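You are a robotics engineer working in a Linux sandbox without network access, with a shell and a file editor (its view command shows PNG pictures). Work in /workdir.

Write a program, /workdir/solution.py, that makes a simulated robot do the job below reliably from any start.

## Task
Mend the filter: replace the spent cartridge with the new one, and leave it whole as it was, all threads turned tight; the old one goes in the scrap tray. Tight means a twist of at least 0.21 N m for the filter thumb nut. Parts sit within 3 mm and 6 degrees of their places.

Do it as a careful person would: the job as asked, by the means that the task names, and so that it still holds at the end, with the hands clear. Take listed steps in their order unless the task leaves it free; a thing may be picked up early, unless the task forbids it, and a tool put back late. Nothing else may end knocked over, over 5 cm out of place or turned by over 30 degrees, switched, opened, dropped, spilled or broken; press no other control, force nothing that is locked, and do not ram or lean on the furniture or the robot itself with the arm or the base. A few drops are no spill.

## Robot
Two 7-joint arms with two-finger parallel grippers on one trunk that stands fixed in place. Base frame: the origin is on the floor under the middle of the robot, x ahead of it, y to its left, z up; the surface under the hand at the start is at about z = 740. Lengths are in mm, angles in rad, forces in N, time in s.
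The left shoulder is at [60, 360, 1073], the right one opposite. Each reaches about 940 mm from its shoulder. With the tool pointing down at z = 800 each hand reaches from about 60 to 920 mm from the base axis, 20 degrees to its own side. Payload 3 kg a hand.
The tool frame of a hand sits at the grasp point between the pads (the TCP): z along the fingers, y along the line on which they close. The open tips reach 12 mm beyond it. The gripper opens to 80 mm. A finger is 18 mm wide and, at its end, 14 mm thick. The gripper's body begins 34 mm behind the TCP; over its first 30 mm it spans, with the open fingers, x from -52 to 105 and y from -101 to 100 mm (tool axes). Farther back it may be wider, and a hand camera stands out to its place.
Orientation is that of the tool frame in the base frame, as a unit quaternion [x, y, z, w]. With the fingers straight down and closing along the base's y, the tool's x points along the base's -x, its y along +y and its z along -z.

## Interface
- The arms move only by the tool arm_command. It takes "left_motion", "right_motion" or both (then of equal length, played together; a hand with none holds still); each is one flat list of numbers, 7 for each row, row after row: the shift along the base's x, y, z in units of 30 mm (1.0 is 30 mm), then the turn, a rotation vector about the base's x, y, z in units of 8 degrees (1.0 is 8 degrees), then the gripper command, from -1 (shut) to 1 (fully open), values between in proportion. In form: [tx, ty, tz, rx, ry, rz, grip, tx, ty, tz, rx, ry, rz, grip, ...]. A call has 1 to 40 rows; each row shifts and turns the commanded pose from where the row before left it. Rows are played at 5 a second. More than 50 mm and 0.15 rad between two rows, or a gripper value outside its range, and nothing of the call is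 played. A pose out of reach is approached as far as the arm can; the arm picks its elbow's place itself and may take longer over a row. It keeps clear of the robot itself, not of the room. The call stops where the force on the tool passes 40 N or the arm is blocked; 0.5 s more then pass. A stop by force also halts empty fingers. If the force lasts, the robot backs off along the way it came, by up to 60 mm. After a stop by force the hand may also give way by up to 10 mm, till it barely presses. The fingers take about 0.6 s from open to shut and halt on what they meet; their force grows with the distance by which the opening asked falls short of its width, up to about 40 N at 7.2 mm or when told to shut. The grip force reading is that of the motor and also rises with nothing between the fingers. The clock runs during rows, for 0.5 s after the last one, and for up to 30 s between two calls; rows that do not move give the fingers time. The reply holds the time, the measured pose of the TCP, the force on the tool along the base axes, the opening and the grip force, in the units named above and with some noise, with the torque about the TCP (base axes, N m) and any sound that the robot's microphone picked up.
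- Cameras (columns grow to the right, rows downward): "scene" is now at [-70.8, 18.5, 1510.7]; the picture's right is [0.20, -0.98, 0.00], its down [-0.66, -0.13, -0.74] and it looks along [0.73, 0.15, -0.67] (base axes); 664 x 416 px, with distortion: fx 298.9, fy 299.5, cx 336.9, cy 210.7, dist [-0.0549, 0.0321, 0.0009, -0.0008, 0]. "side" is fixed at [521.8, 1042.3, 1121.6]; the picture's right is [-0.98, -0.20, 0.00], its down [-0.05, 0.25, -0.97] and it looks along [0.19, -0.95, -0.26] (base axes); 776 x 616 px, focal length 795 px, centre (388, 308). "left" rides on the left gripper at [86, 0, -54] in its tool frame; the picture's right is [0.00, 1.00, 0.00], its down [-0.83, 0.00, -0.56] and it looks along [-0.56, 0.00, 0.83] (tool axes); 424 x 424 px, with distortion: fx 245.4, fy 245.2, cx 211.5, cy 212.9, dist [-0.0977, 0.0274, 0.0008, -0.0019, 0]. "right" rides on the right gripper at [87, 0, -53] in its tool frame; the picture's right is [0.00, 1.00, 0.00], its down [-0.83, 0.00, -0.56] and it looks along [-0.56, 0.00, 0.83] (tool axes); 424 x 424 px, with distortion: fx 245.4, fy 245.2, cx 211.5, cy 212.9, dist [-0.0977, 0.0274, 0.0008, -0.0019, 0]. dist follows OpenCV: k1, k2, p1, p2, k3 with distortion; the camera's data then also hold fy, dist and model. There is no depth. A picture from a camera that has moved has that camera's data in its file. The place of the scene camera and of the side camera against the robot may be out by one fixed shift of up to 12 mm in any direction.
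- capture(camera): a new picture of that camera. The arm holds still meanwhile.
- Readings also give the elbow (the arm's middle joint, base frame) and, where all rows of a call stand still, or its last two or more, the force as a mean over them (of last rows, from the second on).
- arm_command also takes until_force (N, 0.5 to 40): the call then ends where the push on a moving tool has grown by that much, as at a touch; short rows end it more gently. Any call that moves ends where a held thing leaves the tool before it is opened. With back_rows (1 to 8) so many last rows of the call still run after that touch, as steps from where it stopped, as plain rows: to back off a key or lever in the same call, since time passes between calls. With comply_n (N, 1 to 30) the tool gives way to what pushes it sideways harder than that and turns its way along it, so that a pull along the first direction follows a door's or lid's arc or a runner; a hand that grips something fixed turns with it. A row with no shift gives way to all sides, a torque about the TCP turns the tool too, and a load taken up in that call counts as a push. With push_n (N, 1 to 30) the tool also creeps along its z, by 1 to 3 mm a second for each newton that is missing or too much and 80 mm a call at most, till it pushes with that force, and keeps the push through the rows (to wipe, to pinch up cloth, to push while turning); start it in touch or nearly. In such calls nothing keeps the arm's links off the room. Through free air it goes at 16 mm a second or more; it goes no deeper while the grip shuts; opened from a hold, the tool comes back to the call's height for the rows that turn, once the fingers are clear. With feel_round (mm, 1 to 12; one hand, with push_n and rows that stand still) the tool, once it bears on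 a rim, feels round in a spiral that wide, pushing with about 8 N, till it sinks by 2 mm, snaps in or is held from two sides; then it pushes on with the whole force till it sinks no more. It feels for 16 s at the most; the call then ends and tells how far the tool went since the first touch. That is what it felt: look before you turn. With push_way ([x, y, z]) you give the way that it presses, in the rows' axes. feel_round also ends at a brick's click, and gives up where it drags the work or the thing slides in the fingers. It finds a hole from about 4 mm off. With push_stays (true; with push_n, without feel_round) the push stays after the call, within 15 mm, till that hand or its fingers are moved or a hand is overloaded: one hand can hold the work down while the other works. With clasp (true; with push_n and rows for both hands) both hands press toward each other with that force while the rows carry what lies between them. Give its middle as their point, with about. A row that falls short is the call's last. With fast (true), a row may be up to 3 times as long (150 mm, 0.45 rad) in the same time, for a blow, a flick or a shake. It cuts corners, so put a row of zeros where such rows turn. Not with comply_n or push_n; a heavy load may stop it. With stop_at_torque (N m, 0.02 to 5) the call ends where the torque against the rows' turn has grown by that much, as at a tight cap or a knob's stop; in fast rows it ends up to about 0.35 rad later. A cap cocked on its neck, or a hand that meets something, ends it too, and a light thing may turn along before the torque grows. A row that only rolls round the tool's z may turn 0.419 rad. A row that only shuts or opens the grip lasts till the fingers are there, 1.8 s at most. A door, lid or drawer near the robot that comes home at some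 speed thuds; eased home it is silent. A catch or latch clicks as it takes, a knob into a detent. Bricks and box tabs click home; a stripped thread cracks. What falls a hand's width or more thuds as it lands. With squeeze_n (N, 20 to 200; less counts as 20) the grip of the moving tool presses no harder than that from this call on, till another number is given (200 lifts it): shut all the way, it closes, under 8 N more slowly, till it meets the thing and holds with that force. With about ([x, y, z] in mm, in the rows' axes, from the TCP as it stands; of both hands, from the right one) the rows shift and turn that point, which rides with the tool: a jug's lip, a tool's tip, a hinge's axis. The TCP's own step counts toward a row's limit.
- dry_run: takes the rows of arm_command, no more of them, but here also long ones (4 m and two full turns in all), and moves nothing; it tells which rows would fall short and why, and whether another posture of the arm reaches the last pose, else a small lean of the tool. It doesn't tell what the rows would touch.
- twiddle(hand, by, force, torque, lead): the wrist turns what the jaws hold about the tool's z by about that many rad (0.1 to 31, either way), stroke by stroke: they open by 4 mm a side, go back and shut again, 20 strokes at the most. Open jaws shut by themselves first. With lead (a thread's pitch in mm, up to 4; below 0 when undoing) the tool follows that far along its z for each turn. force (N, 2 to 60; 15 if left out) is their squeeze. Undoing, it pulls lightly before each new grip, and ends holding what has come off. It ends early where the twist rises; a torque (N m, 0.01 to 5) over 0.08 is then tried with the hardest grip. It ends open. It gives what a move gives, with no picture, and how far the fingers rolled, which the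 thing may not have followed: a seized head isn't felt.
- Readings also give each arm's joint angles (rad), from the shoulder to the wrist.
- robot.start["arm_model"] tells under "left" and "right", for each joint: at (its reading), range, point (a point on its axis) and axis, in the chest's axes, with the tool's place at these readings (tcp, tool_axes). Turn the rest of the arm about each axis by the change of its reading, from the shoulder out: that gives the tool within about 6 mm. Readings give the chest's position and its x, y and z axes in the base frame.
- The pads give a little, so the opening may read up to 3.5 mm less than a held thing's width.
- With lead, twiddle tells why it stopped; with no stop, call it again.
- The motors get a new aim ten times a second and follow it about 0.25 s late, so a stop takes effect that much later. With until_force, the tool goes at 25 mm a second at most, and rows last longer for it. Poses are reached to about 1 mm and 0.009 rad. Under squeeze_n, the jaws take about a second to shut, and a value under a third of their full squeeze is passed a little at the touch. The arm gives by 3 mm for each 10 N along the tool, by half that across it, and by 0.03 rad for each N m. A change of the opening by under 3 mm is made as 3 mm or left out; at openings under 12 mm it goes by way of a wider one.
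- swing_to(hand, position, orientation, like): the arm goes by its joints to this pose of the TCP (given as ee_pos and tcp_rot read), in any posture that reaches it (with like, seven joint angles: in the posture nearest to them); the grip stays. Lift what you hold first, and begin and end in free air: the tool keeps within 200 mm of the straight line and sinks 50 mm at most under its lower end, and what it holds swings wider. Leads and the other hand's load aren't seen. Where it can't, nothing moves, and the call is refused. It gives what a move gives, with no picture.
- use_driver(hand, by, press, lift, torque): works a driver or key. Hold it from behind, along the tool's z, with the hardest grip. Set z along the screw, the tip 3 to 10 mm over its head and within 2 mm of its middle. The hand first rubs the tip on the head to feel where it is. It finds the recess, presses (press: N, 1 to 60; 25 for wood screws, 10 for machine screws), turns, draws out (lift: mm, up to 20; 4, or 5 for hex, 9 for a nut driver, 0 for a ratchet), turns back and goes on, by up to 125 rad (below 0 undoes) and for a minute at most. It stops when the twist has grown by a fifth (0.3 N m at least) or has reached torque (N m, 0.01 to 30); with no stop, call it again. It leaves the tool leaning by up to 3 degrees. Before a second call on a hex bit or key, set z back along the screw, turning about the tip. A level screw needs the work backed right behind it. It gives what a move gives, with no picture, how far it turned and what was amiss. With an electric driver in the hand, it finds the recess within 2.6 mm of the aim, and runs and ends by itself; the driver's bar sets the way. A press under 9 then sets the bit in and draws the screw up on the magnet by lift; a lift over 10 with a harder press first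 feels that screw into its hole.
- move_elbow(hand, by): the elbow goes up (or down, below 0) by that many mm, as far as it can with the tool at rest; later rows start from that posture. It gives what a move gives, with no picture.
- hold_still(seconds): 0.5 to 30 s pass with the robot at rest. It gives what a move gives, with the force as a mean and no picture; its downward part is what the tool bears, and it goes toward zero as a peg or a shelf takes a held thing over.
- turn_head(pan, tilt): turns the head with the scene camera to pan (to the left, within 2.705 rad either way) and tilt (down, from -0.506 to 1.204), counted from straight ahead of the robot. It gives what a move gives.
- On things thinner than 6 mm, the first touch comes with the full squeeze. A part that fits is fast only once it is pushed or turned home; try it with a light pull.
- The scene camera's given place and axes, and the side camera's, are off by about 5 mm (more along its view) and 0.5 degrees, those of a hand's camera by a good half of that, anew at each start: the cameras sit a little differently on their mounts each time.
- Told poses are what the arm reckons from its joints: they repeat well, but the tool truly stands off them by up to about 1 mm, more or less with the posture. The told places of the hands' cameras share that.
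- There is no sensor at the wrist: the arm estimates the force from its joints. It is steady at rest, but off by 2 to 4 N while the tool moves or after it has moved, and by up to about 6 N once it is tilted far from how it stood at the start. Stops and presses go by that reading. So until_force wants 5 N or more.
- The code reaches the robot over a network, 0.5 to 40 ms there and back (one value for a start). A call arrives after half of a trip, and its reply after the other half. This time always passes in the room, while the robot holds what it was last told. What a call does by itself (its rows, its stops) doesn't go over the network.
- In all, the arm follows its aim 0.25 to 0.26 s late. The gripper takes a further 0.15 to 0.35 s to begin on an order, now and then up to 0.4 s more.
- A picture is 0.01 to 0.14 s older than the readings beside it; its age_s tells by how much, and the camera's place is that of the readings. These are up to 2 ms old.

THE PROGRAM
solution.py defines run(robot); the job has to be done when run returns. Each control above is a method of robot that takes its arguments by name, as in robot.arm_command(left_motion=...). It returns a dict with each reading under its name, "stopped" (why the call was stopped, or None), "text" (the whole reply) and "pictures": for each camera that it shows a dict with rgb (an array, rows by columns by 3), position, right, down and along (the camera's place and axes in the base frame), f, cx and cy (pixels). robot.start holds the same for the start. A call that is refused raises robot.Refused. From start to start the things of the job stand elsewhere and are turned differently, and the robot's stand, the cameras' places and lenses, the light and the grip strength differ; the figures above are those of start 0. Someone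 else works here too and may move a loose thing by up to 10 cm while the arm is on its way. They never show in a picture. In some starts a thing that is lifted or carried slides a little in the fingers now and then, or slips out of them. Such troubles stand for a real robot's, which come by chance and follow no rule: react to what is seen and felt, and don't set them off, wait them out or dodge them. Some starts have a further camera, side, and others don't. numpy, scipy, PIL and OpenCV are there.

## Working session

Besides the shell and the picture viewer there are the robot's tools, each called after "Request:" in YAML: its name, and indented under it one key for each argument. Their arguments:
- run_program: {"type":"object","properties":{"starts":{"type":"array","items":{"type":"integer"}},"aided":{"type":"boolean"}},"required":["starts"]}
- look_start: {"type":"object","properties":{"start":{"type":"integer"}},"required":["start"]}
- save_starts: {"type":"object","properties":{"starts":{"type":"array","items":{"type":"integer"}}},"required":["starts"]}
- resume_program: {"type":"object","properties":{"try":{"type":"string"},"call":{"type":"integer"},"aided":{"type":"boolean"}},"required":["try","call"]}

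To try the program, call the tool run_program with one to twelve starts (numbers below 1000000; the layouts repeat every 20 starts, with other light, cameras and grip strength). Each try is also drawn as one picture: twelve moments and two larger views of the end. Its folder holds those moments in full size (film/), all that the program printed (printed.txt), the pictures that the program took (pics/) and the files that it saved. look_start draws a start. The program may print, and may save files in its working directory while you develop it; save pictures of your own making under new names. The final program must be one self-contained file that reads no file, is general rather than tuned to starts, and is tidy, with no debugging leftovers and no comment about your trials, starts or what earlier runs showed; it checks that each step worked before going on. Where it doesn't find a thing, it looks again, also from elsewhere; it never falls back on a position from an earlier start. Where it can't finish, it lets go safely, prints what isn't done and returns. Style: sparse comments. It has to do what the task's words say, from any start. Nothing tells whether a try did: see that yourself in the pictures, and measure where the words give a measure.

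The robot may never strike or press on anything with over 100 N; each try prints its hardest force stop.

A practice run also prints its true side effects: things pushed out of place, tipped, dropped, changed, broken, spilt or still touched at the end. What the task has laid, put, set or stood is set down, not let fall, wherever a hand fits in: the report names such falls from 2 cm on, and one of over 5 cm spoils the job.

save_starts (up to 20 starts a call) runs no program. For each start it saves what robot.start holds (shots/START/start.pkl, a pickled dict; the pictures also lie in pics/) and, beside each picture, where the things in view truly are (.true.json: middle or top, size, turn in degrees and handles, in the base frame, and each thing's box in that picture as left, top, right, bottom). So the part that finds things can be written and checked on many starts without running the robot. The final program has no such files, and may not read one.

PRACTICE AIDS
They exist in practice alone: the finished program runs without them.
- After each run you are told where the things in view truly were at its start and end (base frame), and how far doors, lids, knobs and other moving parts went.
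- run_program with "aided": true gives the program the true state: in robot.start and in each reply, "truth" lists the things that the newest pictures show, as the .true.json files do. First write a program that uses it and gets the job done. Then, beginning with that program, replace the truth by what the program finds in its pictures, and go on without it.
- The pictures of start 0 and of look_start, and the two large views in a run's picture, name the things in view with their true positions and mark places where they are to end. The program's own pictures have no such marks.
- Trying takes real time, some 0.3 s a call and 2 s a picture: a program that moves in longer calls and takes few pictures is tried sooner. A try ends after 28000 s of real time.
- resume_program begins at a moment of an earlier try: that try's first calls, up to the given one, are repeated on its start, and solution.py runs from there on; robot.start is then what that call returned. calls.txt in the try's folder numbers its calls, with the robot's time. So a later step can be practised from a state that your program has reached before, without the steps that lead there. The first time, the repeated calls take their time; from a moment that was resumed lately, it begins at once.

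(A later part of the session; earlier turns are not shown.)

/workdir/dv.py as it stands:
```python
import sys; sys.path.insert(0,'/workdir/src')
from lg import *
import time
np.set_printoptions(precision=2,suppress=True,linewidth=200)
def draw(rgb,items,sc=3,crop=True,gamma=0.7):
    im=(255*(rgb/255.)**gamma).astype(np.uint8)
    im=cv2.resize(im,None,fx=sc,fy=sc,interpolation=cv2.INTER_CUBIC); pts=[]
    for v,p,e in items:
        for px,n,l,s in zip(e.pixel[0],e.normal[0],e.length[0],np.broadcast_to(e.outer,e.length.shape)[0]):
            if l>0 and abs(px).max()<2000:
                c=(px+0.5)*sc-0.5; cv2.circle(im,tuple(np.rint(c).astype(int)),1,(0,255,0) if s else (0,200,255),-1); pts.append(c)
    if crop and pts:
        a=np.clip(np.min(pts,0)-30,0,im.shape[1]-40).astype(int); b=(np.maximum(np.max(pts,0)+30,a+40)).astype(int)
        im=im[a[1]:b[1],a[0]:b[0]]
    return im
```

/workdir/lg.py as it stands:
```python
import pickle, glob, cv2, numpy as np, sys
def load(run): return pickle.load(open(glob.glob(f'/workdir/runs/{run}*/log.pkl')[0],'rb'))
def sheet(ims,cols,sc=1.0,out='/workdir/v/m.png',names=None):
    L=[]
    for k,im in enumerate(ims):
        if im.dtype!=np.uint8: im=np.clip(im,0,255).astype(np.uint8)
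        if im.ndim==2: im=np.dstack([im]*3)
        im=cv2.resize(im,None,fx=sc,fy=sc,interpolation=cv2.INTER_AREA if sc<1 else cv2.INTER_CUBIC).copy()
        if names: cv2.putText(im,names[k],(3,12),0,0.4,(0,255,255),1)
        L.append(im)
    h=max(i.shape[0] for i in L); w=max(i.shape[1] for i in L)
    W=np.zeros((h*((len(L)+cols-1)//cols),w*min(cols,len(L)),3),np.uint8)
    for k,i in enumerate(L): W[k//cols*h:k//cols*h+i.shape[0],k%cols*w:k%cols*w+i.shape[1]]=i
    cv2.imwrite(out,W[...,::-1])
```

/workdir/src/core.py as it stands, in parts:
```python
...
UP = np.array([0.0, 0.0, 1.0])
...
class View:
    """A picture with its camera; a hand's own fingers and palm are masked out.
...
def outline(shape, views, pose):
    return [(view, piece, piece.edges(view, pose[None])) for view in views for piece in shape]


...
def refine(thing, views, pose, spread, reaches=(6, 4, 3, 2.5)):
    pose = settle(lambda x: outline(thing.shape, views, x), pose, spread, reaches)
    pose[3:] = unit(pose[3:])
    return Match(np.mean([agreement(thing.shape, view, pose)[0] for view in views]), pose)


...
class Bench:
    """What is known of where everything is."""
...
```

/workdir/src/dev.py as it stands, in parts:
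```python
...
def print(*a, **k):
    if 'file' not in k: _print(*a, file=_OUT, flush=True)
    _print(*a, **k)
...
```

Request:
run_program:
  starts: [5,6,7,8,9,10,11,12]
  aided: true

```text
start 5: the program ran to its end; ended at 787 s after 301 calls; force stops 0; side effects: none; picture: runs/013_start5/film.png
truly, at the start (base frame, mm): filter head middle [727.0, 63.0, 828.0], turned -74.0 degrees; new cartridge middle [632.0, -71.0, 786.0], turned -85.0 degrees; pressure plate middle [727.0, 63.0, 874.0], turned -74.0 degrees; filter bowl middle [727.0, 63.0, 840.0], turned -74.0 degrees; filter thumb nut middle [727.0, 63.0, 896.0], turned -74.0 degrees; spent cartridge middle [727.0, 63.0, 828.0], turned -74.0 degrees; scrap top [675.0, 261.0, 753.0], turned -86.0 degrees; scrap tray middle [675.0, 261.0, 764.0], turned -86.0 degrees; filter parts board middle [730.0, 65.0, 744.0], turned -86.0 degrees
truly, at the end (base frame, mm): filter head middle [728.0, 63.0, 828.0], turned -75.0 degrees; new cartridge middle [729.0, 63.0, 828.0], turned -70.0 degrees; pressure plate middle [728.0, 64.0, 874.0], turned -76.0 degrees; filter bowl middle [728.0, 63.0, 840.0], turned -76.0 degrees; filter thumb nut middle [728.0, 63.0, 896.0], turned -78.0 degrees; spent cartridge middle [679.0, 256.0, 790.0], turned -59.0 degrees; scrap top [675.0, 262.0, 753.0], turned -86.0 degrees
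The filter has its new cartridge and is tight; the spent one is in the scrap tray.
cpu 29 pics 69

start 6: the program ran to its end; ended at 808 s after 311 calls; force stops 1, the hardest at 40 N; side effects: none; picture: runs/013_start6/film.png
truly, at the start (base frame, mm): filter head middle [716.0, -9.0, 828.0], turned -84.0 degrees; new cartridge middle [554.0, -253.0, 786.0], turned 62.0 degrees; pressure plate middle [716.0, -9.0, 874.0], turned -84.0 degrees; filter bowl middle [716.0, -9.0, 840.0], turned -84.0 degrees; filter thumb nut middle [716.0, -9.0, 896.0], turned -84.0 degrees; spent cartridge middle [716.0, -9.0, 828.0], turned -84.0 degrees; scrap top [643.0, 174.0, 753.0], turned -91.0 degrees; scrap tray middle [643.0, 174.0, 764.0], turned -91.0 degrees
truly, at the end (base frame, mm): filter head middle [718.0, -17.0, 828.0], turned -84.0 degrees; new cartridge middle [718.0, -16.0, 828.0], turned 76.0 degrees; pressure plate middle [718.0, -16.0, 874.0], turned -84.0 degrees; filter bowl middle [719.0, -17.0, 840.0], turned -80.0 degrees; filter thumb nut middle [718.0, -17.0, 896.0], turned -7.0 degrees; spent cartridge middle [647.0, 167.0, 790.0], turned -69.0 degrees; scrap top [645.0, 167.0, 753.0], turned -91.0 degrees
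Setback: the fingers missed the bowl
Setback: stopped in row 1 (right hand): the force on the tool passed its limit at 40 N (the readings are from after the stop); the commanded pose is now the measured one
Setback: the bowl has moved
The filter has its new cartridge and is tight; the spent one is in the scrap tray.
cpu 36 pics 80

start 7: the program ran to its end; ended at 769 s after 279 calls; force stops 0; side effects: none; picture: runs/013_start7/film.png
truly, at the start (base frame, mm): filter head middle [615.0, -1.0, 828.0], turned -112.0 degrees; new cartridge middle [582.0, -140.0, 786.0], turned 137.0 degrees; pressure plate middle [615.0, -1.0, 874.0], turned -112.0 degrees; filter bowl middle [615.0, -1.0, 840.0], turned -112.0 degrees; filter thumb nut middle [615.0, -1.0, 896.0], turned -112.0 degrees; spent cartridge middle [615.0, -1.0, 828.0], turned -112.0 degrees; scrap top [619.0, 174.0, 753.0], turned -96.0 degrees; scrap tray middle [619.0, 174.0, 764.0], turned -96.0 degrees; water filter leaflet middle [913.0, 230.0, 873.0], turned -91.0 degrees
truly, at the end (base frame, mm): filter head middle [614.0, 0.0, 828.0], turned -112.0 degrees; new cartridge middle [615.0, 0.0, 828.0], turned 151.0 degrees; pressure plate middle [614.0, -1.0, 874.0], turned -109.0 degrees; filter bowl middle [614.0, -1.0, 840.0], turned -112.0 degrees; filter thumb nut middle [614.0, 0.0, 896.0], turned -101.0 degrees; spent cartridge middle [616.0, 178.0, 790.0], turned -97.0 degrees; scrap top [618.0, 175.0, 753.0], turned -96.0 degrees
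The filter has its new cartridge and is tight; the spent one is in the scrap tray.
cpu 27 pics 69

start 8: the program ran to its end; ended at 881 s after 348 calls; force stops 0; side effects: none; picture: runs/013_start8/film.png
truly, at the start (base frame, mm): filter head middle [671.0, 48.0, 828.0], turned -96.0 degrees; new cartridge middle [648.0, -155.0, 786.0], turned 74.0 degrees; pressure plate middle [671.0, 48.0, 874.0], turned -96.0 degrees; filter bowl middle [671.0, 48.0, 840.0], turned -96.0 degrees; filter thumb nut middle [671.0, 48.0, 896.0], turned -96.0 degrees; spent cartridge middle [671.0, 48.0, 828.0], turned -96.0 degrees; scrap top [653.0, 232.0, 753.0], turned -93.0 degrees; scrap tray middle [653.0, 232.0, 764.0], turned -93.0 degrees
truly, at the end (base frame, mm): filter head middle [671.0, 48.0, 828.0], turned -96.0 degrees; new cartridge middle [672.0, 48.0, 828.0], turned 89.0 degrees; pressure plate middle [671.0, 47.0, 874.0], turned 79.0 degrees; filter bowl middle [672.0, 46.0, 840.0], turned -97.0 degrees; filter thumb nut middle [671.0, 48.0, 896.0], turned -100.0 degrees; spent cartridge middle [653.0, 226.0, 790.0], turned -81.0 degrees; scrap top [653.0, 232.0, 753.0], turned -93.0 degrees
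Setback: the pressure plate has moved
Setback: the fingers missed the pressure plate
Setback: the pressure plate has moved
Setback: the pressure plate slipped out
The filter has its new cartridge and is tight; the spent one is in the scrap tray.
cpu 54 pics 93

start 9: the program ran to its end; ended at 810 s after 305 calls; force stops 0; side effects: none; picture: runs/013_start9/film.png
truly, at the start (base frame, mm): filter head middle [676.0, -33.0, 828.0], turned -81.0 degrees; new cartridge middle [475.0, -125.0, 760.0], turned 104.0 degrees; pressure plate middle [676.0, -33.0, 874.0], turned -81.0 degrees; filter bowl middle [676.0, -33.0, 840.0], turned -81.0 degrees; filter thumb nut middle [676.0, -33.0, 896.0], turned -81.0 degrees; spent cartridge middle [676.0, -33.0, 828.0], turned -81.0 degrees; scrap top [591.0, 160.0, 753.0], turned -85.0 degrees; scrap tray middle [591.0, 160.0, 764.0], turned -85.0 degrees; filter parts board middle [649.0, -35.0, 744.0], turned -85.0 degrees
truly, at the end (base frame, mm): filter head middle [677.0, -32.0, 828.0], turned -82.0 degrees; new cartridge middle [678.0, -32.0, 828.0], turned 149.0 degrees; pressure plate middle [677.0, -31.0, 874.0], turned -82.0 degrees; filter bowl middle [677.0, -31.0, 840.0], turned -82.0 degrees; filter thumb nut middle [677.0, -32.0, 896.0], turned -69.0 degrees; spent cartridge middle [590.0, 158.0, 790.0], turned -66.0 degrees; scrap top [593.0, 161.0, 753.0], turned -85.0 degrees
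Setback: the thumb nut slipped out
The filter has its new cartridge and is tight; the spent one is in the scrap tray.
cpu 38 pics 76

start 10: the program ran to its end; ended at 744 s after 267 calls; force stops 0; side effects: none; picture: runs/013_start10/film.png
truly, at the start (base frame, mm): filter head middle [674.0, 65.0, 828.0], turned -76.0 degrees; new cartridge middle [585.0, -197.0, 786.0], turned 78.0 degrees; pressure plate middle [674.0, 65.0, 874.0], turned -76.0 degrees; filter bowl middle [674.0, 65.0, 840.0], turned -76.0 degrees; filter thumb nut middle [674.0, 65.0, 896.0], turned -76.0 degrees; spent cartridge middle [674.0, 65.0, 828.0], turned -76.0 degrees; scrap top [664.0, 237.0, 753.0], turned -99.0 degrees; scrap tray middle [664.0, 237.0, 764.0], turned -99.0 degrees
truly, at the end (base frame, mm): filter head middle [674.0, 65.0, 828.0], turned -77.0 degrees; new cartridge middle [675.0, 65.0, 828.0], turned 91.0 degrees; pressure plate middle [674.0, 65.0, 874.0], turned -76.0 degrees; filter bowl middle [674.0, 65.0, 840.0], turned -77.0 degrees; filter thumb nut middle [674.0, 65.0, 896.0], turned -68.0 degrees; spent cartridge middle [663.0, 244.0, 790.0], turned -47.0 degrees; scrap top [665.0, 237.0, 753.0], turned -99.0 degrees
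The filter has its new cartridge and is tight; the spent one is in the scrap tray.
cpu 26 pics 69

start 11: the program ran to its end; ended at 781 s after 297 calls; force stops 0; side effects: none; picture: runs/013_start11/film.png
truly, at the start (base frame, mm): filter head middle [723.0, 80.0, 828.0], turned -105.0 degrees; new cartridge middle [701.0, -97.0, 786.0], turned -58.0 degrees; pressure plate middle [723.0, 80.0, 874.0], turned -105.0 degrees; filter bowl middle [723.0, 80.0, 840.0], turned -105.0 degrees; filter thumb nut middle [723.0, 80.0, 896.0], turned -105.0 degrees; spent cartridge middle [723.0, 80.0, 828.0], turned -105.0 degrees; scrap top [700.0, 257.0, 753.0], turned -92.0 degrees; scrap tray middle [700.0, 257.0, 764.0], turned -92.0 degrees
truly, at the end (base frame, mm): filter head middle [723.0, 80.0, 828.0], turned -106.0 degrees; new cartridge middle [724.0, 79.0, 828.0], turned -43.0 degrees; pressure plate middle [723.0, 80.0, 874.0], turned -105.0 degrees; filter bowl middle [724.0, 80.0, 840.0], turned -106.0 degrees; filter thumb nut middle [723.0, 80.0, 896.0], turned -100.0 degrees; spent cartridge middle [697.0, 257.0, 790.0], turned -90.0 degrees; scrap top [700.0, 257.0, 753.0], turned -92.0 degrees
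Setback: the pressure plate slipped out
The filter has its new cartridge and is tight; the spent one is in the scrap tray.
cpu 41 pics 78

start 12: the program ran to its end; ended at 814 s after 311 calls; force stops 0; side effects: none; picture: runs/013_start12/film.png
truly, at the start (base frame, mm): filter head middle [655.0, -69.0, 828.0], turned -108.0 degrees; new cartridge middle [524.0, -135.0, 786.0], turned 43.0 degrees; pressure plate middle [655.0, -69.0, 874.0], turned -108.0 degrees; filter bowl middle [655.0, -69.0, 840.0], turned -108.0 degrees; filter thumb nut middle [655.0, -69.0, 896.0], turned -108.0 degrees; spent cartridge middle [655.0, -69.0, 828.0], turned -108.0 degrees; scrap top [607.0, 117.0, 753.0], turned -93.0 degrees; water filter leaflet middle [902.0, 154.0, 873.0], turned -90.0 degrees; scrap tray middle [607.0, 117.0, 764.0], turned -93.0 degrees; filter parts board middle [635.0, -85.0, 744.0], turned -93.0 degrees
truly, at the end (base frame, mm): filter head middle [655.0, -69.0, 828.0], turned -108.0 degrees; new cartridge middle [655.0, -69.0, 828.0], turned 43.0 degrees; pressure plate middle [655.0, -69.0, 874.0], turned -107.0 degrees; filter bowl middle [656.0, -69.0, 840.0], turned -109.0 degrees; filter thumb nut middle [655.0, -69.0, 896.0], turned -18.0 degrees; spent cartridge middle [610.0, 111.0, 790.0], turned -94.0 degrees; scrap top [607.0, 118.0, 753.0], turned -93.0 degrees
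Setback: the fingers missed the bowl
The filter has its new cartridge and is tight; the spent one is in the scrap tray.
cpu 34 pics 80
```

```bash
cd /workdir && for s in 6 12; do echo == $s; grep -v height_on runs/013_start$s/dev.txt | grep -B7 -A4 Setback | cut -c1-210; done; grep -h tighten runs/013_*/dev.txt
```

```text
== 6
[    27] calibrate right [ 4.9 -0.3 -3.1] [0.09, -0.02, 0.31] filter head [716.7  -8.7 749. ] lean 90 az 96 err [  0.7   0.3 -79. ] true tilt 0
[    34] examine_rod #11 True thumb nut [716.7  -8.7 896. ] lean 0 az 0 err [0.7 0.3 0. ] true tilt 0 head [716.7  -8.7]
[   168]   stop: twiddle it has come off its thread and is still held [715.4, -9.1, 917.5] [0.0, -0.5, 0.1] []
[   214] placing   [477.7 168.  754.5] [ 0.  -0.2]
[   229] lower   above 10.3 z 756.8 F [0.1 0.6 2.6]
[   240] examine_rod #14 True bowl [705.  -15.1 862.7] lean 2 az -63 err [-11.   -6.1  22.7] true tilt 0 head [716.1  -8.7]
[   240] choose_grasp   right [705.5 -16.1 899.2] [0. 0.] open 80
Setback: the fingers missed the bowl
[   260] examine_rod #17 True bowl [705.9 -19.8 862.7] lean 1 az -45 err [-12.1  -5.8  22.7] true tilt 0 head [717.4 -12.1]
[   260] choose_grasp   right [706.3 -20.3 899.2] [0. 0.] open 80
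[   266]   stop: arm_command stopped in row 1 (right hand): the force on the tool passed its limit at 40 N (the readings are from after the stop); the commanded pose is now the measured one [707.2, -23.7, 900.3
Setback: stopped in row 1 (right hand): the force on the tool passed its limit at 40 N (the readings are from after the stop); the commanded pose is now the measured one
[   278] examine_rod #20 True bowl [719.  -17.3 839.5] lean 0 az 0 err [-0.  -0.3 -0.5] true tilt 0 head [719.  -17.3]
[   278] choose_grasp   right [719.  -17.3 876. ] [0. 0.] open 80
[   284] placing   [503.2 -12.7 824.5] [0.  0.1]
[   296] lower   above 8.5 z 825.0 F [0.3 1.4 0.8]
--
[   450] choose_grasp   right [ 408.4 -144.3  760. ] [0. 0.] open 50
[   464] check_hold   [ 0.4  0.  12.3] 0.1 true [-0.2  0.5 12.8]
[   473] lower   above 13.0 z 887.3 F [-0.1  0.9  1.9]
[   483] examine_rod #52 True pressure plate [719.3 -17.5 874. ] lean 0 az 0 err [ 0.3 -0.5  0. ] true tilt 0 head [719.3 -17.5]
[   493] weigh   0.59 lean 0
[   493] examine #55 True bowl [503.7 -11.9 788.5] lean 0 az 0 err [-0.3  0.1 -0.5] true tilt 0
[   493] choose_grasp   right [503.7 -11.9 825. ] [0. 0.] open 80
Setback: the bowl has moved
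[   510] weigh   0.56 lean 0
[   510] examine #60 True bowl [445.  -13.1 788.5] lean 0 az 0 err [ 0.  -0.1 -0.5] true tilt 0
[   510] choose_grasp   right [445.  -13.1 825. ] [0. 0.] open 80
[   523] check_hold   [ 0.1 -0.  37.1] 0.1 true [-0.5  0.3 38.1]
== 12
[    26] calibrate right [-0.2  0.7 -1. ] [0.11, 0.01, -0.05] filter head [655.4 -68.9 749. ] lean 90 az 72 err [  0.4   0.1 -79. ] true tilt 0
[    34] examine_rod #11 True thumb nut [655.6 -68.8 896. ] lean 0 az 0 err [0.6 0.2 0. ] true tilt 0 head [655.6 -68.8]
[   168]   stop: twiddle it has come off its thread and is still held [654.8, -68.7, 915.9] [-0.3, 0.7, -0.1] []
[   215] placing   [ 365.2 -112.9  754.5] [ 0.  -0.5]
[   230] lower   above 8.2 z 754.7 F [0.1 0.8 1. ]
[   243] examine_rod #14 True bowl [644.5 -64.5 863.5] lean 3 az 161 err [-10.5   4.5  23.5] true tilt 0 head [655.3 -68.8]
[   243] choose_grasp   right [642.6 -63.9 900. ] [0. 0.] open 80
Setback: the fingers missed the bowl
[   263] examine_rod #17 True bowl [656.1 -67.  839.5] lean 0 az 0 err [ 0.1  0.  -0.5] true tilt 0 head [656.1 -67. ]
[   263] choose_grasp   right [656.1 -67.  876. ] [0. 0.] open 80
[   270] placing   [463.8  16.1 825.3] [ 0. -0.]
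[   282] lower   above 8.2 z 825.5 F [0.4 0.4 2.2]
[   738] tighten [0.13, 0.09, 0.18, 0.14, 0.05, 0.12, 0.5, 0.54, 0.5, 0.6, 0.69]
[   775] tighten [0.25, 0.13, 0.11, -0.05, 0.03, -0.05, 0.15, 0.33, 0.34, 0.44, 0.42, 0.42]
[   808] tighten [0.03, 0.17, 0.04, 0.08, 0.18, 0.13, 0.53, 0.47, 0.45, 0.44, 0.49]
[   781] tighten [0.14, 0.07, 0.12, 0.14, 0.15, 0.13, 0.18, 0.31, 0.32, 0.31, 0.45, 0.37, 0.46, 0.41, 0.32, 0.49, 0.32, 0.26, 0.22, 0.12, 0.01, 0.28, 0.44, 0.53, 0.05, 0.03, 0.13, 0.06, 0.02, 0.0, 0.29, 0.3, 0.36, 0.32, 0.22, 0.27, 0.34, 0.43, 0.46, 0.28, 0.38]
[   801] tighten [0.02, 0.07, 0.09, -0.02, -0.04, -0.02, 0.27, 0.02, 0.08, 0.18, -0.21, 0.13, 0.27, 0.28, 0.3, 0.2, 0.34, 0.29, 0.52, 0.17, 0.39]
[   763] tighten [0.03, 0.04, 0.05, 0.06, 0.07, 0.02, 0.2, 0.36, 0.41, 0.36, 0.17, 0.34, 0.08, 0.24, 0.14, 0.32, 0.32, 0.51, 0.49, 0.35]
[   875] tighten [-0.15, -0.13, -0.13, -0.12, -0.11, -0.2, 0.13, 0.12, 0.32, 0.22, 0.34]
[   804] tighten [0.09, 0.1, 0.07, 0.02, 0.05, -0.03, 0.33, 0.3, 0.28, 0.19, 0.34, 0.27, 0.28, -0.02, 0.18, 0.2, 0.49, 0.51, 0.51]
```

```bash
cd /workdir && for s in 8 9 11; do echo == $s; grep -v height_on runs/013_start$s/dev.txt | grep -B4 -A5 Setback | cut -c1-170; done
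```

```text
== 8
[   425] examine_rod #39 True new cartridge [671.5  47.9 828.5] lean 0 az 0 err [-1.5 -0.1  0.5] true tilt 0 head [671.5  47.9]
[   434] weigh   0.62 lean 180
[   434] examine #42 True pressure plate [412.4 -32.  748. ] lean 180 az 0 err [-2.6  0.   0. ] true tilt 0
[   434] choose_grasp   left [412.4 -32.  756.6] [-30. -50.] open 70
Setback: the pressure plate has moved
[   453] weigh   0.61 lean 180
[   453] examine #47 True pressure plate [412.5 -32.  748. ] lean 180 az 0 err [-2.5  0.   0. ] true tilt 0
[   453] choose_grasp   left [412.5 -32.  756.6] [-30. -50.] open 70
Setback: the fingers missed the pressure plate
[   474] weigh   0.63 lean 180
[   474] examine #50 True pressure plate [428.5 -43.2 748. ] lean 180 az 0 err [-2.5 -0.2  0. ] true tilt 0
[   474] choose_grasp   left [428.5 -43.2 756.6] [-75. -50.] open 70
[   483] placing   [406.5 -29.7 763.1] [-15.  22.]
[   495] lower   above 10.2 z 765.3 F [-0.5 -2.  -1.7]
[   510] weigh   0.64 lean 180
[   510] examine #55 True pressure plate [431.9 -44.4 748. ] lean 180 az 0 err [-3.1 -0.4  0. ] true tilt 0
[   510] choose_grasp   left [431.9 -44.4 756.6] [-75. -50.] open 70
Setback: the pressure plate has moved
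[   535] weigh   0.63 lean 180
[   535] examine #60 True pressure plate [432.  -44.3 748. ] lean 180 az 0 err [-3.  -0.3  0. ] true tilt 0
[   535] choose_grasp   left [432.  -44.3 756.6] [-75. -50.] open 70
[   544] placing   [407.1 -29.9 762.7] [-15.  22.]
[   545]   stop: arm_command stopped in row 4 (left hand): the held thing left the tool; the commanded pose is now the measured one [429.1, -42.9, 777.3] [1.1, 0.6, 1.3] 
Setback: the pressure plate slipped out
[   559] weigh   0.70 lean 0
[   559] examine #63 True pressure plate [446.1 -71.9 748. ] lean 0 az 0 err [-0.9  0.1  0. ] true tilt 0
[   559] choose_grasp   left [446.1 -71.9 760. ] [0. 0.] open 50
[   572] check_hold   [ 0.1 -0.  12.4] -0.0 true [-0.8 -0.2 13.1]
[   581] lower   above 12.3 z 886.7 F [ 0.4 -0.7 -0.2]
== 9
[    35] examine_rod #11 True thumb nut [676.2 -32.  896. ] lean 0 az 0 err [0.2 1.  0. ] true tilt 0 head [676.2 -32. ]
[   182]   stop: twiddle it has come off its thread and is still held [675.1, -32.5, 913.8] [1.2, 1.7, -0.9] []
[   229] placing   [ 432.3 -271.7  754.5] [ 0.  -1.2]
[   230]   stop: arm_command stopped in row 21 (right hand): the held thing left the tool; the commanded pose is now the measured one [533.3, -172.0, 782.6] [2.3, 2.0, 0.
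Setback: the thumb nut slipped out
[   249] weigh   0.70 lean 0
[   249] examine #14 True thumb nut [ 553.7 -153.3  757. ] lean 0 az 0 err [1.7 1.7 0. ] true tilt 0
[   259] examine_rod #17 True bowl [676.1 -31.3 839.5] lean 0 az 0 err [ 1.1  1.7 -0.5] true tilt 0 head [676.1 -31.3]
[   259] choose_grasp   right [676.1 -31.3 876. ] [0. 0.] open 80
[   266] placing   [467.4  32.3 824.7] [0. 0.]
== 11
[   280] examine_rod #17 True pressure plate [722.9  80.3 874. ] lean 0 az 0 err [-0.1  0.3  0. ] true tilt 0 head [722.9  80.3]
[   280] choose_grasp   left [722.9  80.3 886. ] [0. 0.] open 50
[   285] placing   [457.7 -43.5 759.8] [0.  0.1]
[   290]   stop: arm_command stopped in row 19 (left hand): the held thing left the tool; the commanded pose is now the measured one [457.6, -44.4, 783.9] [0.6, -1.0, -0.
Setback: the pressure plate slipped out
[   307] weigh   0.67 lean 0
[   307] examine #20 True pressure plate [457.  -44.1 748. ] lean 0 az 0 err [-1.  -0.1  0. ] true tilt 0
[   317] examine_rod #23 True spent cartridge [722.7  80.3 828.5] lean 0 az 0 err [-0.3  0.3  0.5] true tilt 0 head [722.7  80.3]
[   317] choose_grasp   left [722.7  80.3 856.4] [-15.  45.] open 68
[   323] placing   [697.1 256.3 818.2] [ 0.  44.9]
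```

```bash
cd /workdir && grep -n twiddle runs/013_start7/calls.txt | cut -c1-200; awk 'NR>=205 && NR<=236' runs/013_start7/calls.txt | cut -c1-150; python -c "
from lg import *
L=load('013_start7'); print(L[-1]['all']['filter thumb nut']); print(L[3]['all']['filter thumb nut']); print(L[-1]['poses']['filter head'])"
```

```text
28:28 114.7 s twiddle
29:29 176.9 s twiddle
30:30 237.6 s twiddle
243:243 626.0 s twiddle
244:244 688.5 s twiddle
245:245 723.8 s twiddle
205 505.8 s capture
206 508.0 s arm_command
207 508.0 s capture
208 510.8 s arm_command
209 510.8 s capture
210 516.5 s arm_command
211 516.5 s capture
212 517.9 s arm_command
213 517.9 s capture
214 518.7 s dry_run
215 519.9 s arm_command
216 520.0 s capture
217 528.5 s arm_command
218 529.2 s arm_command
219 529.3 s capture
220 530.9 s arm_command
221 530.9 s dry_run
222 531.9 s arm_command
223 534.6 s arm_command
224 534.6 s capture
225 534.7 s capture
226 535.4 s arm_command
227 536.4 s arm_command
228 538.3 s arm_command
229 539.0 s arm_command
230 541.8 s arm_command
231 542.5 s arm_command
232 544.1 s arm_command
233 545.2 s arm_command
234 546.3 s arm_command
235 549.2 s arm_command
236 549.2 s capture
{'name': 'filter thumb nut', 'centre': [614.0, 0.0, 896.0], 'size': [29.0, 29.0, 16.0], 'yaw': -88.0, 'tilt': 0, 'foot_top_z': [888.0, 904.0]}
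{'name': 'filter thumb nut', 'centre': [615.0, -1.0, 896.0], 'size': [29.0, 29.0, 16.0], 'yaw': -112.0, 'tilt': 0, 'foot_top_z': [888.0, 904.0]}
[ 6.14266694e+02 -5.21030354e-01  7.49000000e+02  3.73637256e-01
  9.27574903e-01  0.00000000e+00]
```

```bash
cd /workdir && cat > solution.py <<'E'
import numpy as np
def run(robot):
    s=robot.start; h='left' if s['left_ee_pos'][2]<1000 else 'right'
    print(h,s[h+'_ee_pos'],s[h+'_joint angles'],s['text'][:600])
    def go(rows,g,**k): return robot.arm_command(**{h+'_motion':[float(x) for r in rows for x in (*r,g)]},**k)
    def yaw():
        r=robot.capture(camera=h); t={t['name']:t for t in r['truth']}
        return t.get('filter thumb nut',{}).get('yaw'),t.get('filter head',{}).get('yaw')
    def step(d,g):
        go([[0,0,0,0,0,-d/8]],g); ts=[robot.hold_still(seconds=0.5)[h+'_torque'][2] for _ in range(3)]+[go([[0]*6]*4,g)[h+'_torque'][2]]
        return np.round(ts,2).tolist()
    go([[0]*6],0.3); go([[0,0,0,0,0,1]]*5,0.3)
    for k in range(4): print('idle',step(3,0.3))
    r=go([[0]*6],-1,squeeze_n=200); print('grip',r[h+'_gripper_width'],r[h+'_gripper_force'],r[h+'_torque'],yaw())
    for k in range(14): print('cw',3*k+3,step(3,-1),yaw())
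    go([[0]*6],0.3)
    for k in range(4): print('idle back',step(-3,0.3))
    r=go([[0]*6],-1,squeeze_n=200); print('grip',r[h+'_gripper_width'],r[h+'_gripper_force'],r[h+'_torque'],yaw())
    for k in range(16): print('ccw',3*k+3,step(-3,-1),yaw())
    go([[0]*6],0.3)
E
```

```text
(no output)
```

Request:
resume_program:
  try: "013_start7"
  call: 245
  aided: true

```text
start 7: the program ran to its end; ended at 928 s after 228 calls; force stops 0; side effects: none; picture: runs/014_start7/film.png
truly, at the start (base frame, mm): filter head middle [615.0, -1.0, 828.0], turned -112.0 degrees; new cartridge middle [582.0, -140.0, 786.0], turned 137.0 degrees; pressure plate middle [615.0, -1.0, 874.0], turned -112.0 degrees; filter bowl middle [615.0, -1.0, 840.0], turned -112.0 degrees; filter thumb nut middle [615.0, -1.0, 896.0], turned -112.0 degrees; spent cartridge middle [615.0, -1.0, 828.0], turned -112.0 degrees; scrap top [619.0, 174.0, 753.0], turned -96.0 degrees; scrap tray middle [619.0, 174.0, 764.0], turned -96.0 degrees; water filter leaflet middle [913.0, 230.0, 873.0], turned -91.0 degrees
truly, at the end (base frame, mm): filter head middle [614.0, 0.0, 828.0], turned -112.0 degrees; new cartridge middle [615.0, 0.0, 828.0], turned 151.0 degrees; pressure plate middle [614.0, -1.0, 874.0], turned -109.0 degrees; filter bowl middle [614.0, -1.0, 840.0], turned -112.0 degrees; filter thumb nut middle [614.0, 0.0, 896.0], turned -74.0 degrees; spent cartridge middle [616.0, 178.0, 790.0], turned -97.0 degrees; scrap top [618.0, 175.0, 753.0], turned -96.0 degrees; filter parts board middle [635.0, -28.0, 744.0], turned -96.0 degrees; scrap tray middle [618.0, 175.0, 764.0], turned -96.0 degrees; water filter leaflet middle [913.0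, 230.0, 873.0], turned -91.0 degrees
03.2] [0.407, 0.543, 0.192, 1.761, -0.134, 0.855, -0.093] clock: 723.8
left_ee_pos: [613.8, -1.1, 903.2]
left_tcp_rot: [0.368, 0.93, 0.002, -0.001]
left_ft_force: [-0.2, -2.5, -1.5]
left_mean force: [-0.21, -2.35, -1.63]
left_torque: [0.41, 0.0, 0.01]
left_gripper_width: 42.6
left_gripper_force: 0.1
left_joint angles: [0.407, 0.543, 0.192, 1.761, -0.134, 0.855, -0.093]
left_elbow: [267.2, 253.9, 1302.0]
right_ee_pos: [330.1, -340.4, 1149.2]
right_tcp_rot: [0.0, 1.0, 0.0, 0.0]
right_ft_force: [1.8, -0.2, 0.9]
right_mean force: [1.83, -0.11, 0.84]
right_torque: [0.14, 0.18, 0.01]
right_gripper_width: 80.1
right_gripper_force: 0.0
right_joint angles: [0
idle [0.02, 0.03, 0.02, 0.02]
idle [0.06, 0.07, 0.06, 0.07]
idle [0.02, 0.02, 0.02, 0.02]
idle [-0.03, -0.03, -0.03, -0.04]
grip 27.6 39.3 [0.0, -0.04, -0.03] (-88.0, -112.0)
cw 3 [0.29, 0.26, 0.1, 0.03] (-91.0, -112.0)
cw 6 [0.14, 0.07, 0.1, 0.08] (-94.0, -112.0)
cw 9 [0.18, -0.06, -0.02, 0.28] (-96.0, -112.0)
cw 12 [0.55, 0.2, 0.06, 0.42] (-99.0, -112.0)
cw 15 [0.19, 0.1, 0.36, 0.23] (-101.0, -112.0)
cw 18 [0.14, -0.03, 0.32, 0.28] (-101.0, -112.0)
cw 21 [0.02, -0.06, 0.18, 0.2] (-102.0, -112.0)
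cw 24 [0.18, 0.26, 0.19, 0.23] (-102.0, -112.0)
cw 27 [0.27, 0.04, -0.19, -0.01] (-102.0, -112.0)
cw 30 [0.25, -0.18, -0.18, -0.27] (-102.0, -112.0)
cw 33 [0.15, 0.05, 0.14, -0.21] (-102.0, -112.0)
cw 36 [0.02, 0.02, -0.28, -0.13] (-102.0, -112.0)
cw 39 [-0.14, 0.1, -0.25, 0.05] (-102.0, -112.0)
cw 42 [0.19, 0.12, 0.17, 0.23] (-102.0, -112.0)
idle back [0.01, 0.02, 0.01, 0.02]
idle back [0.09, 0.09, 0.1, 0.09]
idle back [0.03, 0.04, 0.03, 0.04]
idle back [0.06, 0.07, 0.06, 0.07]
grip 28.2 40.1 [0.62, -0.28, -0.06] (-102.0, -112.0)
ccw 3 [-0.09, 0.13, -0.08, 0.18] (-102.0, -112.0)
ccw 6 [0.15, 0.05, 0.01, -0.05] (-101.0, -112.0)
ccw 9 [-0.09, -0.08, 0.19, 0.1] (-101.0, -112.0)
ccw 12 [0.08, -0.08, -0.07, 0.11] (-101.0, -112.0)
ccw 15 [-0.07, 0.07, -0.03, -0.01] (-101.0, -112.0)
ccw 18 [0.01, -0.07, -0.09, 0.01] (-101.0, -112.0)
ccw 21 [-0.43, -0.35, -0.29, -0.2] (-100.0, -112.0)
ccw 24 [-0.27, -0.31, -0.33, -0.25] (-98.0, -112.0)
ccw 27 [0.0, -0.28, 0.02, 0.11] (-95.0, -112.0)
ccw 30 [-0.04, -0.11, -0.06, -0.02] (-92.0, -112.0)
ccw 33 [-0.04, 0.02, -0.01, -0.08] (-89.0, -112.0)
ccw 36 [0.05, 0.05, 0.02, 0.09] (-86.0, -112.0)
ccw 39 [-0.2, 0.05, -0.08, -0.04] (-83.0, -112.0)
ccw 42 [-0.15, -0.05, 0.03, 0.04] (-80.0, -112.0)
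ccw 45 [0.06, 0.04, 0.01, 0.04] (-76.0, -112.0)
ccw 48 [0.02, 0.04, 0.01, 0.05] (-74.0, -112.0)
```

```bash
cd /workdir && for s in 10 12; do grep twiddle runs/013_start$s/calls.txt | tail -1; python -c "
from lg import *
L=load('013_start$s'); print([ (l['tag'][:18],l['all']['filter thumb nut']['yaw']) for l in L[-7:]])"; done; cat > solution.py <<'E'
import numpy as np
def run(robot):
    s=robot.start; h='left' if s['left_ee_pos'][2]<1000 else 'right'
    def go(rows,g,**k): return robot.arm_command(**{h+'_motion':[float(x) for r in rows for x in (*r,g)]},**k)
    def yaw():
        r=robot.capture(camera=h); t={t['name']:t for t in r['truth']}
        return t.get('filter thumb nut',{}).get('yaw'),t.get('filter head',{}).get('yaw')
    def step(d,g):
        r=go([[0,0,0,0,0,-d/8]],g); ts=[r[h+'_torque'][2]]+[robot.hold_still(seconds=0.5)[h+'_torque'][2] for _ in range(3)]
        return np.round(ts,2).tolist(),r[h+'_ft_force'],r[h+'_gripper_width'],round(float(np.degrees(r[h+'_joint angles'][6])),1)
    go([[0]*6],0.3); go([[0,0,0,0,0,1]]*5,0.3); go([[0,0,0,0,0,-1]]*1,0.3)
    for k in range(3): print('idle',step(2,0.3))
    r=go([[0]*6],-1,squeeze_n=200); print('grip',r[h+'_gripper_width'],r[h+'_gripper_force'],r[h+'_torque'],yaw())
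    for k in range(14): print('cw',2*k+2,*step(2,-1),yaw())
    for k in range(16): print('ccw',3*k+3,*step(-3,-1),yaw())
    go([[0]*6],0.3)
E
```

```text
242 709.7 s twiddle
[('fit:thumb nut put_', -15.0), ('examine_rod:thumb ', -15.0), ('examine_rod:thumb ', -15.0), ('examine_rod:thumb ', -15.0), ('examine_rod:thumb ', -58.0), ('examine_rod:thumb ', -58.0), ('examine_rod:thumb ', -58.0)]
286 777.2 s twiddle
[('check_hold:thumb n', 43.0), ('examine_rod:thumb ', 43.0), ('examine_rod:thumb ', 43.0), ('examine_rod:thumb ', 43.0), ('examine_rod:thumb ', -8.0), ('examine_rod:thumb ', -8.0), ('examine_rod:thumb ', -8.0)]
```

Request:
resume_program:
  try: "013_start12"
  call: 286
  aided: true

```text
start 12: the program ran to its end; ended at 910 s after 168 calls; force stops 0; side effects: none; picture: runs/015_start12/film.png
truly, at the start (base frame, mm): filter head middle [655.0, -69.0, 828.0], turned -108.0 degrees; new cartridge middle [524.0, -135.0, 786.0], turned 43.0 degrees; pressure plate middle [655.0, -69.0, 874.0], turned -108.0 degrees; filter bowl middle [655.0, -69.0, 840.0], turned -108.0 degrees; filter thumb nut middle [655.0, -69.0, 896.0], turned -108.0 degrees; spent cartridge middle [655.0, -69.0, 828.0], turned -108.0 degrees; scrap top [607.0, 117.0, 753.0], turned -93.0 degrees; water filter leaflet middle [902.0, 154.0, 873.0], turned -90.0 degrees; scrap tray middle [607.0, 117.0, 764.0], turned -93.0 degrees; filter parts board middle [635.0, -85.0, 744.0], turned -93.0 degrees
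truly, at the end (base frame, mm): filter head middle [655.0, -69.0, 828.0], turned -108.0 degrees; new cartridge middle [655.0, -69.0, 828.0], turned 43.0 degrees; pressure plate middle [655.0, -69.0, 874.0], turned -107.0 degrees; filter bowl middle [656.0, -69.0, 840.0], turned -109.0 degrees; filter thumb nut middle [655.0, -69.0, 896.0], turned 6.0 degrees; spent cartridge middle [610.0, 111.0, 790.0], turned -94.0 degrees; scrap top [607.0, 118.0, 753.0], turned -93.0 degrees; filter parts board middle [635.0, -84.0, 744.0], turned -93.0 degrees; scrap tray middle [607.0, 118.0, 764.0], turned -93.0 degrees; water filter leaflet middle [902.0, 154.0, 873.0], turned -90.0 degrees
idle ([0.25, 0.25, 0.25, 0.26], [0.6, 0.6, 0.3], 51.8, -66.4)
idle ([0.16, 0.16, 0.16, 0.17], [0.0, 1.1, 0.6], 51.8, -64.7)
idle ([0.13, 0.12, 0.13, 0.13], [-0.3, 0.9, 1.1], 51.8, -62.6)
grip 27.4 45.8 [0.02, 0.07, 0.19] (-8.0, -108.0)
cw 2 [0.63, 0.51, 0.45, 0.35] [0.7, 0.8, 1.4] 27.4 -61.8 (-10.0, -108.0)
cw 4 [0.61, 0.59, 0.38, 0.41] [-1.7, -0.2, 2.9] 27.4 -60.0 (-11.0, -108.0)
cw 6 [0.67, 0.52, 0.38, 0.41] [0.8, 1.1, 1.6] 27.4 -58.1 (-13.0, -108.0)
cw 8 [0.69, 0.73, 0.44, 0.43] [0.7, 2.0, 1.9] 27.4 -56.5 (-15.0, -108.0)
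cw 10 [0.74, 0.46, 0.32, 0.47] [0.4, 2.1, 1.7] 27.4 -54.4 (-17.0, -108.0)
cw 12 [0.64, 0.66, 0.38, 0.47] [1.2, 1.3, 1.4] 27.4 -52.4 (-19.0, -108.0)
cw 14 [0.6, 0.34, 0.48, 0.4] [-2.2, 1.0, 4.2] 27.7 -50.6 (-19.0, -108.0)
cw 16 [0.73, 0.69, 0.37, 0.45] [-1.0, 1.7, 5.9] 27.7 -48.6 (-20.0, -108.0)
cw 18 [0.72, 0.49, 0.5, 0.44] [-1.0, 1.9, 5.5] 27.7 -46.8 (-20.0, -108.0)
cw 20 [0.64, 0.43, 0.45, 0.39] [-1.3, 2.0, 4.2] 28.1 -44.5 (-21.0, -108.0)
cw 22 [0.64, 0.42, 0.25, 0.35] [-2.0, 1.5, 4.6] 28.1 -42.8 (-21.0, -108.0)
cw 24 [0.42, 0.31, 0.36, 0.13] [1.4, 1.5, 2.7] 28.1 -40.9 (-22.0, -108.0)
cw 26 [0.4, 0.31, 0.23, 0.11] [1.2, 1.5, 3.5] 28.1 -38.8 (-22.0, -108.0)
cw 28 [0.39, 0.17, 0.11, 0.21] [0.5, 2.1, 4.0] 28.1 -36.9 (-22.0, -108.0)
ccw 3 [-0.32, -0.23, -0.21, -0.09] [-1.3, 1.5, 5.1] 28.1 -38.2 (-21.0, -108.0)
ccw 6 [-0.29, -0.24, -0.07, 0.07] [-0.3, 1.8, 4.1] 28.1 -41.1 (-21.0, -108.0)
ccw 9 [-0.24, 0.03, -0.04, -0.13] [0.0, 1.7, 3.6] 28.1 -44.1 (-21.0, -108.0)
ccw 12 [-0.09, 0.12, 0.17, 0.12] [-0.3, 0.5, 4.1] 27.7 -47.1 (-21.0, -108.0)
ccw 15 [0.06, 0.06, 0.23, 0.28] [-0.2, 1.6, 4.5] 27.4 -50.2 (-21.0, -108.0)
ccw 18 [-0.11, 0.14, 0.12, 0.18] [-0.4, 2.3, 4.4] 27.4 -52.6 (-20.0, -108.0)
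ccw 21 [-0.2, 0.07, -0.04, 0.13] [-1.6, -0.7, 7.2] 27.4 -55.0 (-20.0, -108.0)
ccw 24 [-0.16, 0.01, 0.02, 0.2] [0.1, -0.2, 6.4] 27.4 -57.6 (-18.0, -108.0)
ccw 27 [-0.19, 0.01, 0.1, 0.12] [0.6, 3.1, 4.6] 27.4 -60.7 (-15.0, -108.0)
ccw 30 [-0.27, -0.09, 0.07, 0.09] [1.4, 3.2, 3.5] 27.4 -63.5 (-12.0, -108.0)
ccw 33 [-0.16, 0.03, 0.16, 0.15] [-2.4, 0.6, 6.9] 27.4 -66.2 (-9.0, -108.0)
ccw 36 [-0.08, 0.08, -0.03, -0.03] [2.5, 3.5, 2.7] 27.4 -69.0 (-6.0, -108.0)
ccw 39 [-0.16, -0.09, 0.0, 0.08] [0.3, 2.4, 2.9] 27.4 -71.8 (-3.0, -108.0)
ccw 42 [-0.18, 0.03, -0.01, 0.06] [0.5, 1.3, 4.3] 27.4 -74.9 (0.0, -108.0)
ccw 45 [0.0, 0.1, 0.2, 0.13] [-2.9, 0.2, 6.5] 27.4 -77.5 (3.0, -108.0)
ccw 48 [-0.04, 0.05, 0.0, 0.05] [4.3, 3.5, 2.2] 27.4 -80.5 (6.0, -108.0)
```

```bash
cd /workdir && head -12 runs/015_start12/printed.txt; for s in 5 6 7 8 9 10 11 12; do python -c "
from lg import *
L=load('013_start$s'); print($s,L[3]['all']['filter thumb nut']['yaw'],[ l['all']['filter thumb nut']['yaw'] for l in L[-4:-2]], L[-1]['all']['filter head']['yaw'])"; done
```

```text
idle ([0.25, 0.25, 0.25, 0.26], [0.6, 0.6, 0.3], 51.8, -66.4)
idle ([0.16, 0.16, 0.16, 0.17], [0.0, 1.1, 0.6], 51.8, -64.7)
idle ([0.13, 0.12, 0.13, 0.13], [-0.3, 0.9, 1.1], 51.8, -62.6)
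grip 27.4 45.8 [0.02, 0.07, 0.19] (-8.0, -108.0)
cw 2 [0.63, 0.51, 0.45, 0.35] [0.7, 0.8, 1.4] 27.4 -61.8 (-10.0, -108.0)
cw 4 [0.61, 0.59, 0.38, 0.41] [-1.7, -0.2, 2.9] 27.4 -60.0 (-11.0, -108.0)
cw 6 [0.67, 0.52, 0.38, 0.41] [0.8, 1.1, 1.6] 27.4 -58.1 (-13.0, -108.0)
cw 8 [0.69, 0.73, 0.44, 0.43] [0.7, 2.0, 1.9] 27.4 -56.5 (-15.0, -108.0)
cw 10 [0.74, 0.46, 0.32, 0.47] [0.4, 2.1, 1.7] 27.4 -54.4 (-17.0, -108.0)
cw 12 [0.64, 0.66, 0.38, 0.47] [1.2, 1.3, 1.4] 27.4 -52.4 (-19.0, -108.0)
cw 14 [0.6, 0.34, 0.48, 0.4] [-2.2, 1.0, 4.2] 27.7 -50.6 (-19.0, -108.0)
cw 16 [0.73, 0.69, 0.37, 0.45] [-1.0, 1.7, 5.9] 27.7 -48.6 (-20.0, -108.0)
5 -74.0 [-15.0, -62.0] -74.0
6 -84.0 [45.0, 9.0] -84.0
7 -112.0 [-45.0, -88.0] -112.0
8 -96.0 [-45.0, -88.0] -96.0
9 -81.0 [-16.0, -59.0] -81.0
10 -76.0 [-15.0, -58.0] -76.0
11 -105.0 [-46.0, -87.0] -105.0
12 -108.0 [43.0, -8.0] -108.0
```

```bash
cd /workdir && cat > t20.py <<'E'
from dv import *
from core import *
b=Bench(); ims=[]
L=load('013_start8'); part=b.plate
for i in (40,41):
    l=L[i]; v=View(l['pic'],l['mount'],l['w']); t=l['all'][part.name]
    for s in (1,-1):
        p=np.r_[t['centre'],s*UP]; m=refine(part,[v],p,[10,10,0,0,0,0]); print(l['tag'],m.score,m.pose-p)
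        ims.append(draw(l['pic']['rgb'],outline(part.shape,[v],m.pose),sc=5))
    ims.append(draw(l['pic']['rgb'],[],sc=1,crop=False))
vs=[View(l['pic'],l['mount'],l['w']) for l in L[40:42]]
for s in (1,-1):
    p=np.r_[t['centre'],s*UP]; m=refine(part,vs,p,[10,10,0.7,0,0,0]); print(m.score,m.pose-p)
sheet(ims,3,1)
E
python t20.py
```

```text
examine:pressure plate locate:pressure plate 0.5808657062207242 [-1.09  0.12  0.    0.    0.    0.  ]
examine:pressure plate locate:pressure plate 0.6405711072371875 [-2.17  0.02  0.    0.    0.    0.  ]
examine:pressure plate locate:pressure plate 0.6127140496316205 [-0.82  0.15  0.    0.    0.    0.  ]
examine:pressure plate locate:pressure plate 0.6417407884463292 [-3.75  0.15  0.    0.    0.    0.  ]
0.5992276858074591 [-0.98  0.13  0.24  0.    0.    0.  ]
0.6165491057127321 [-2.56  0.01 -0.16  0.    0.    0.  ]
```

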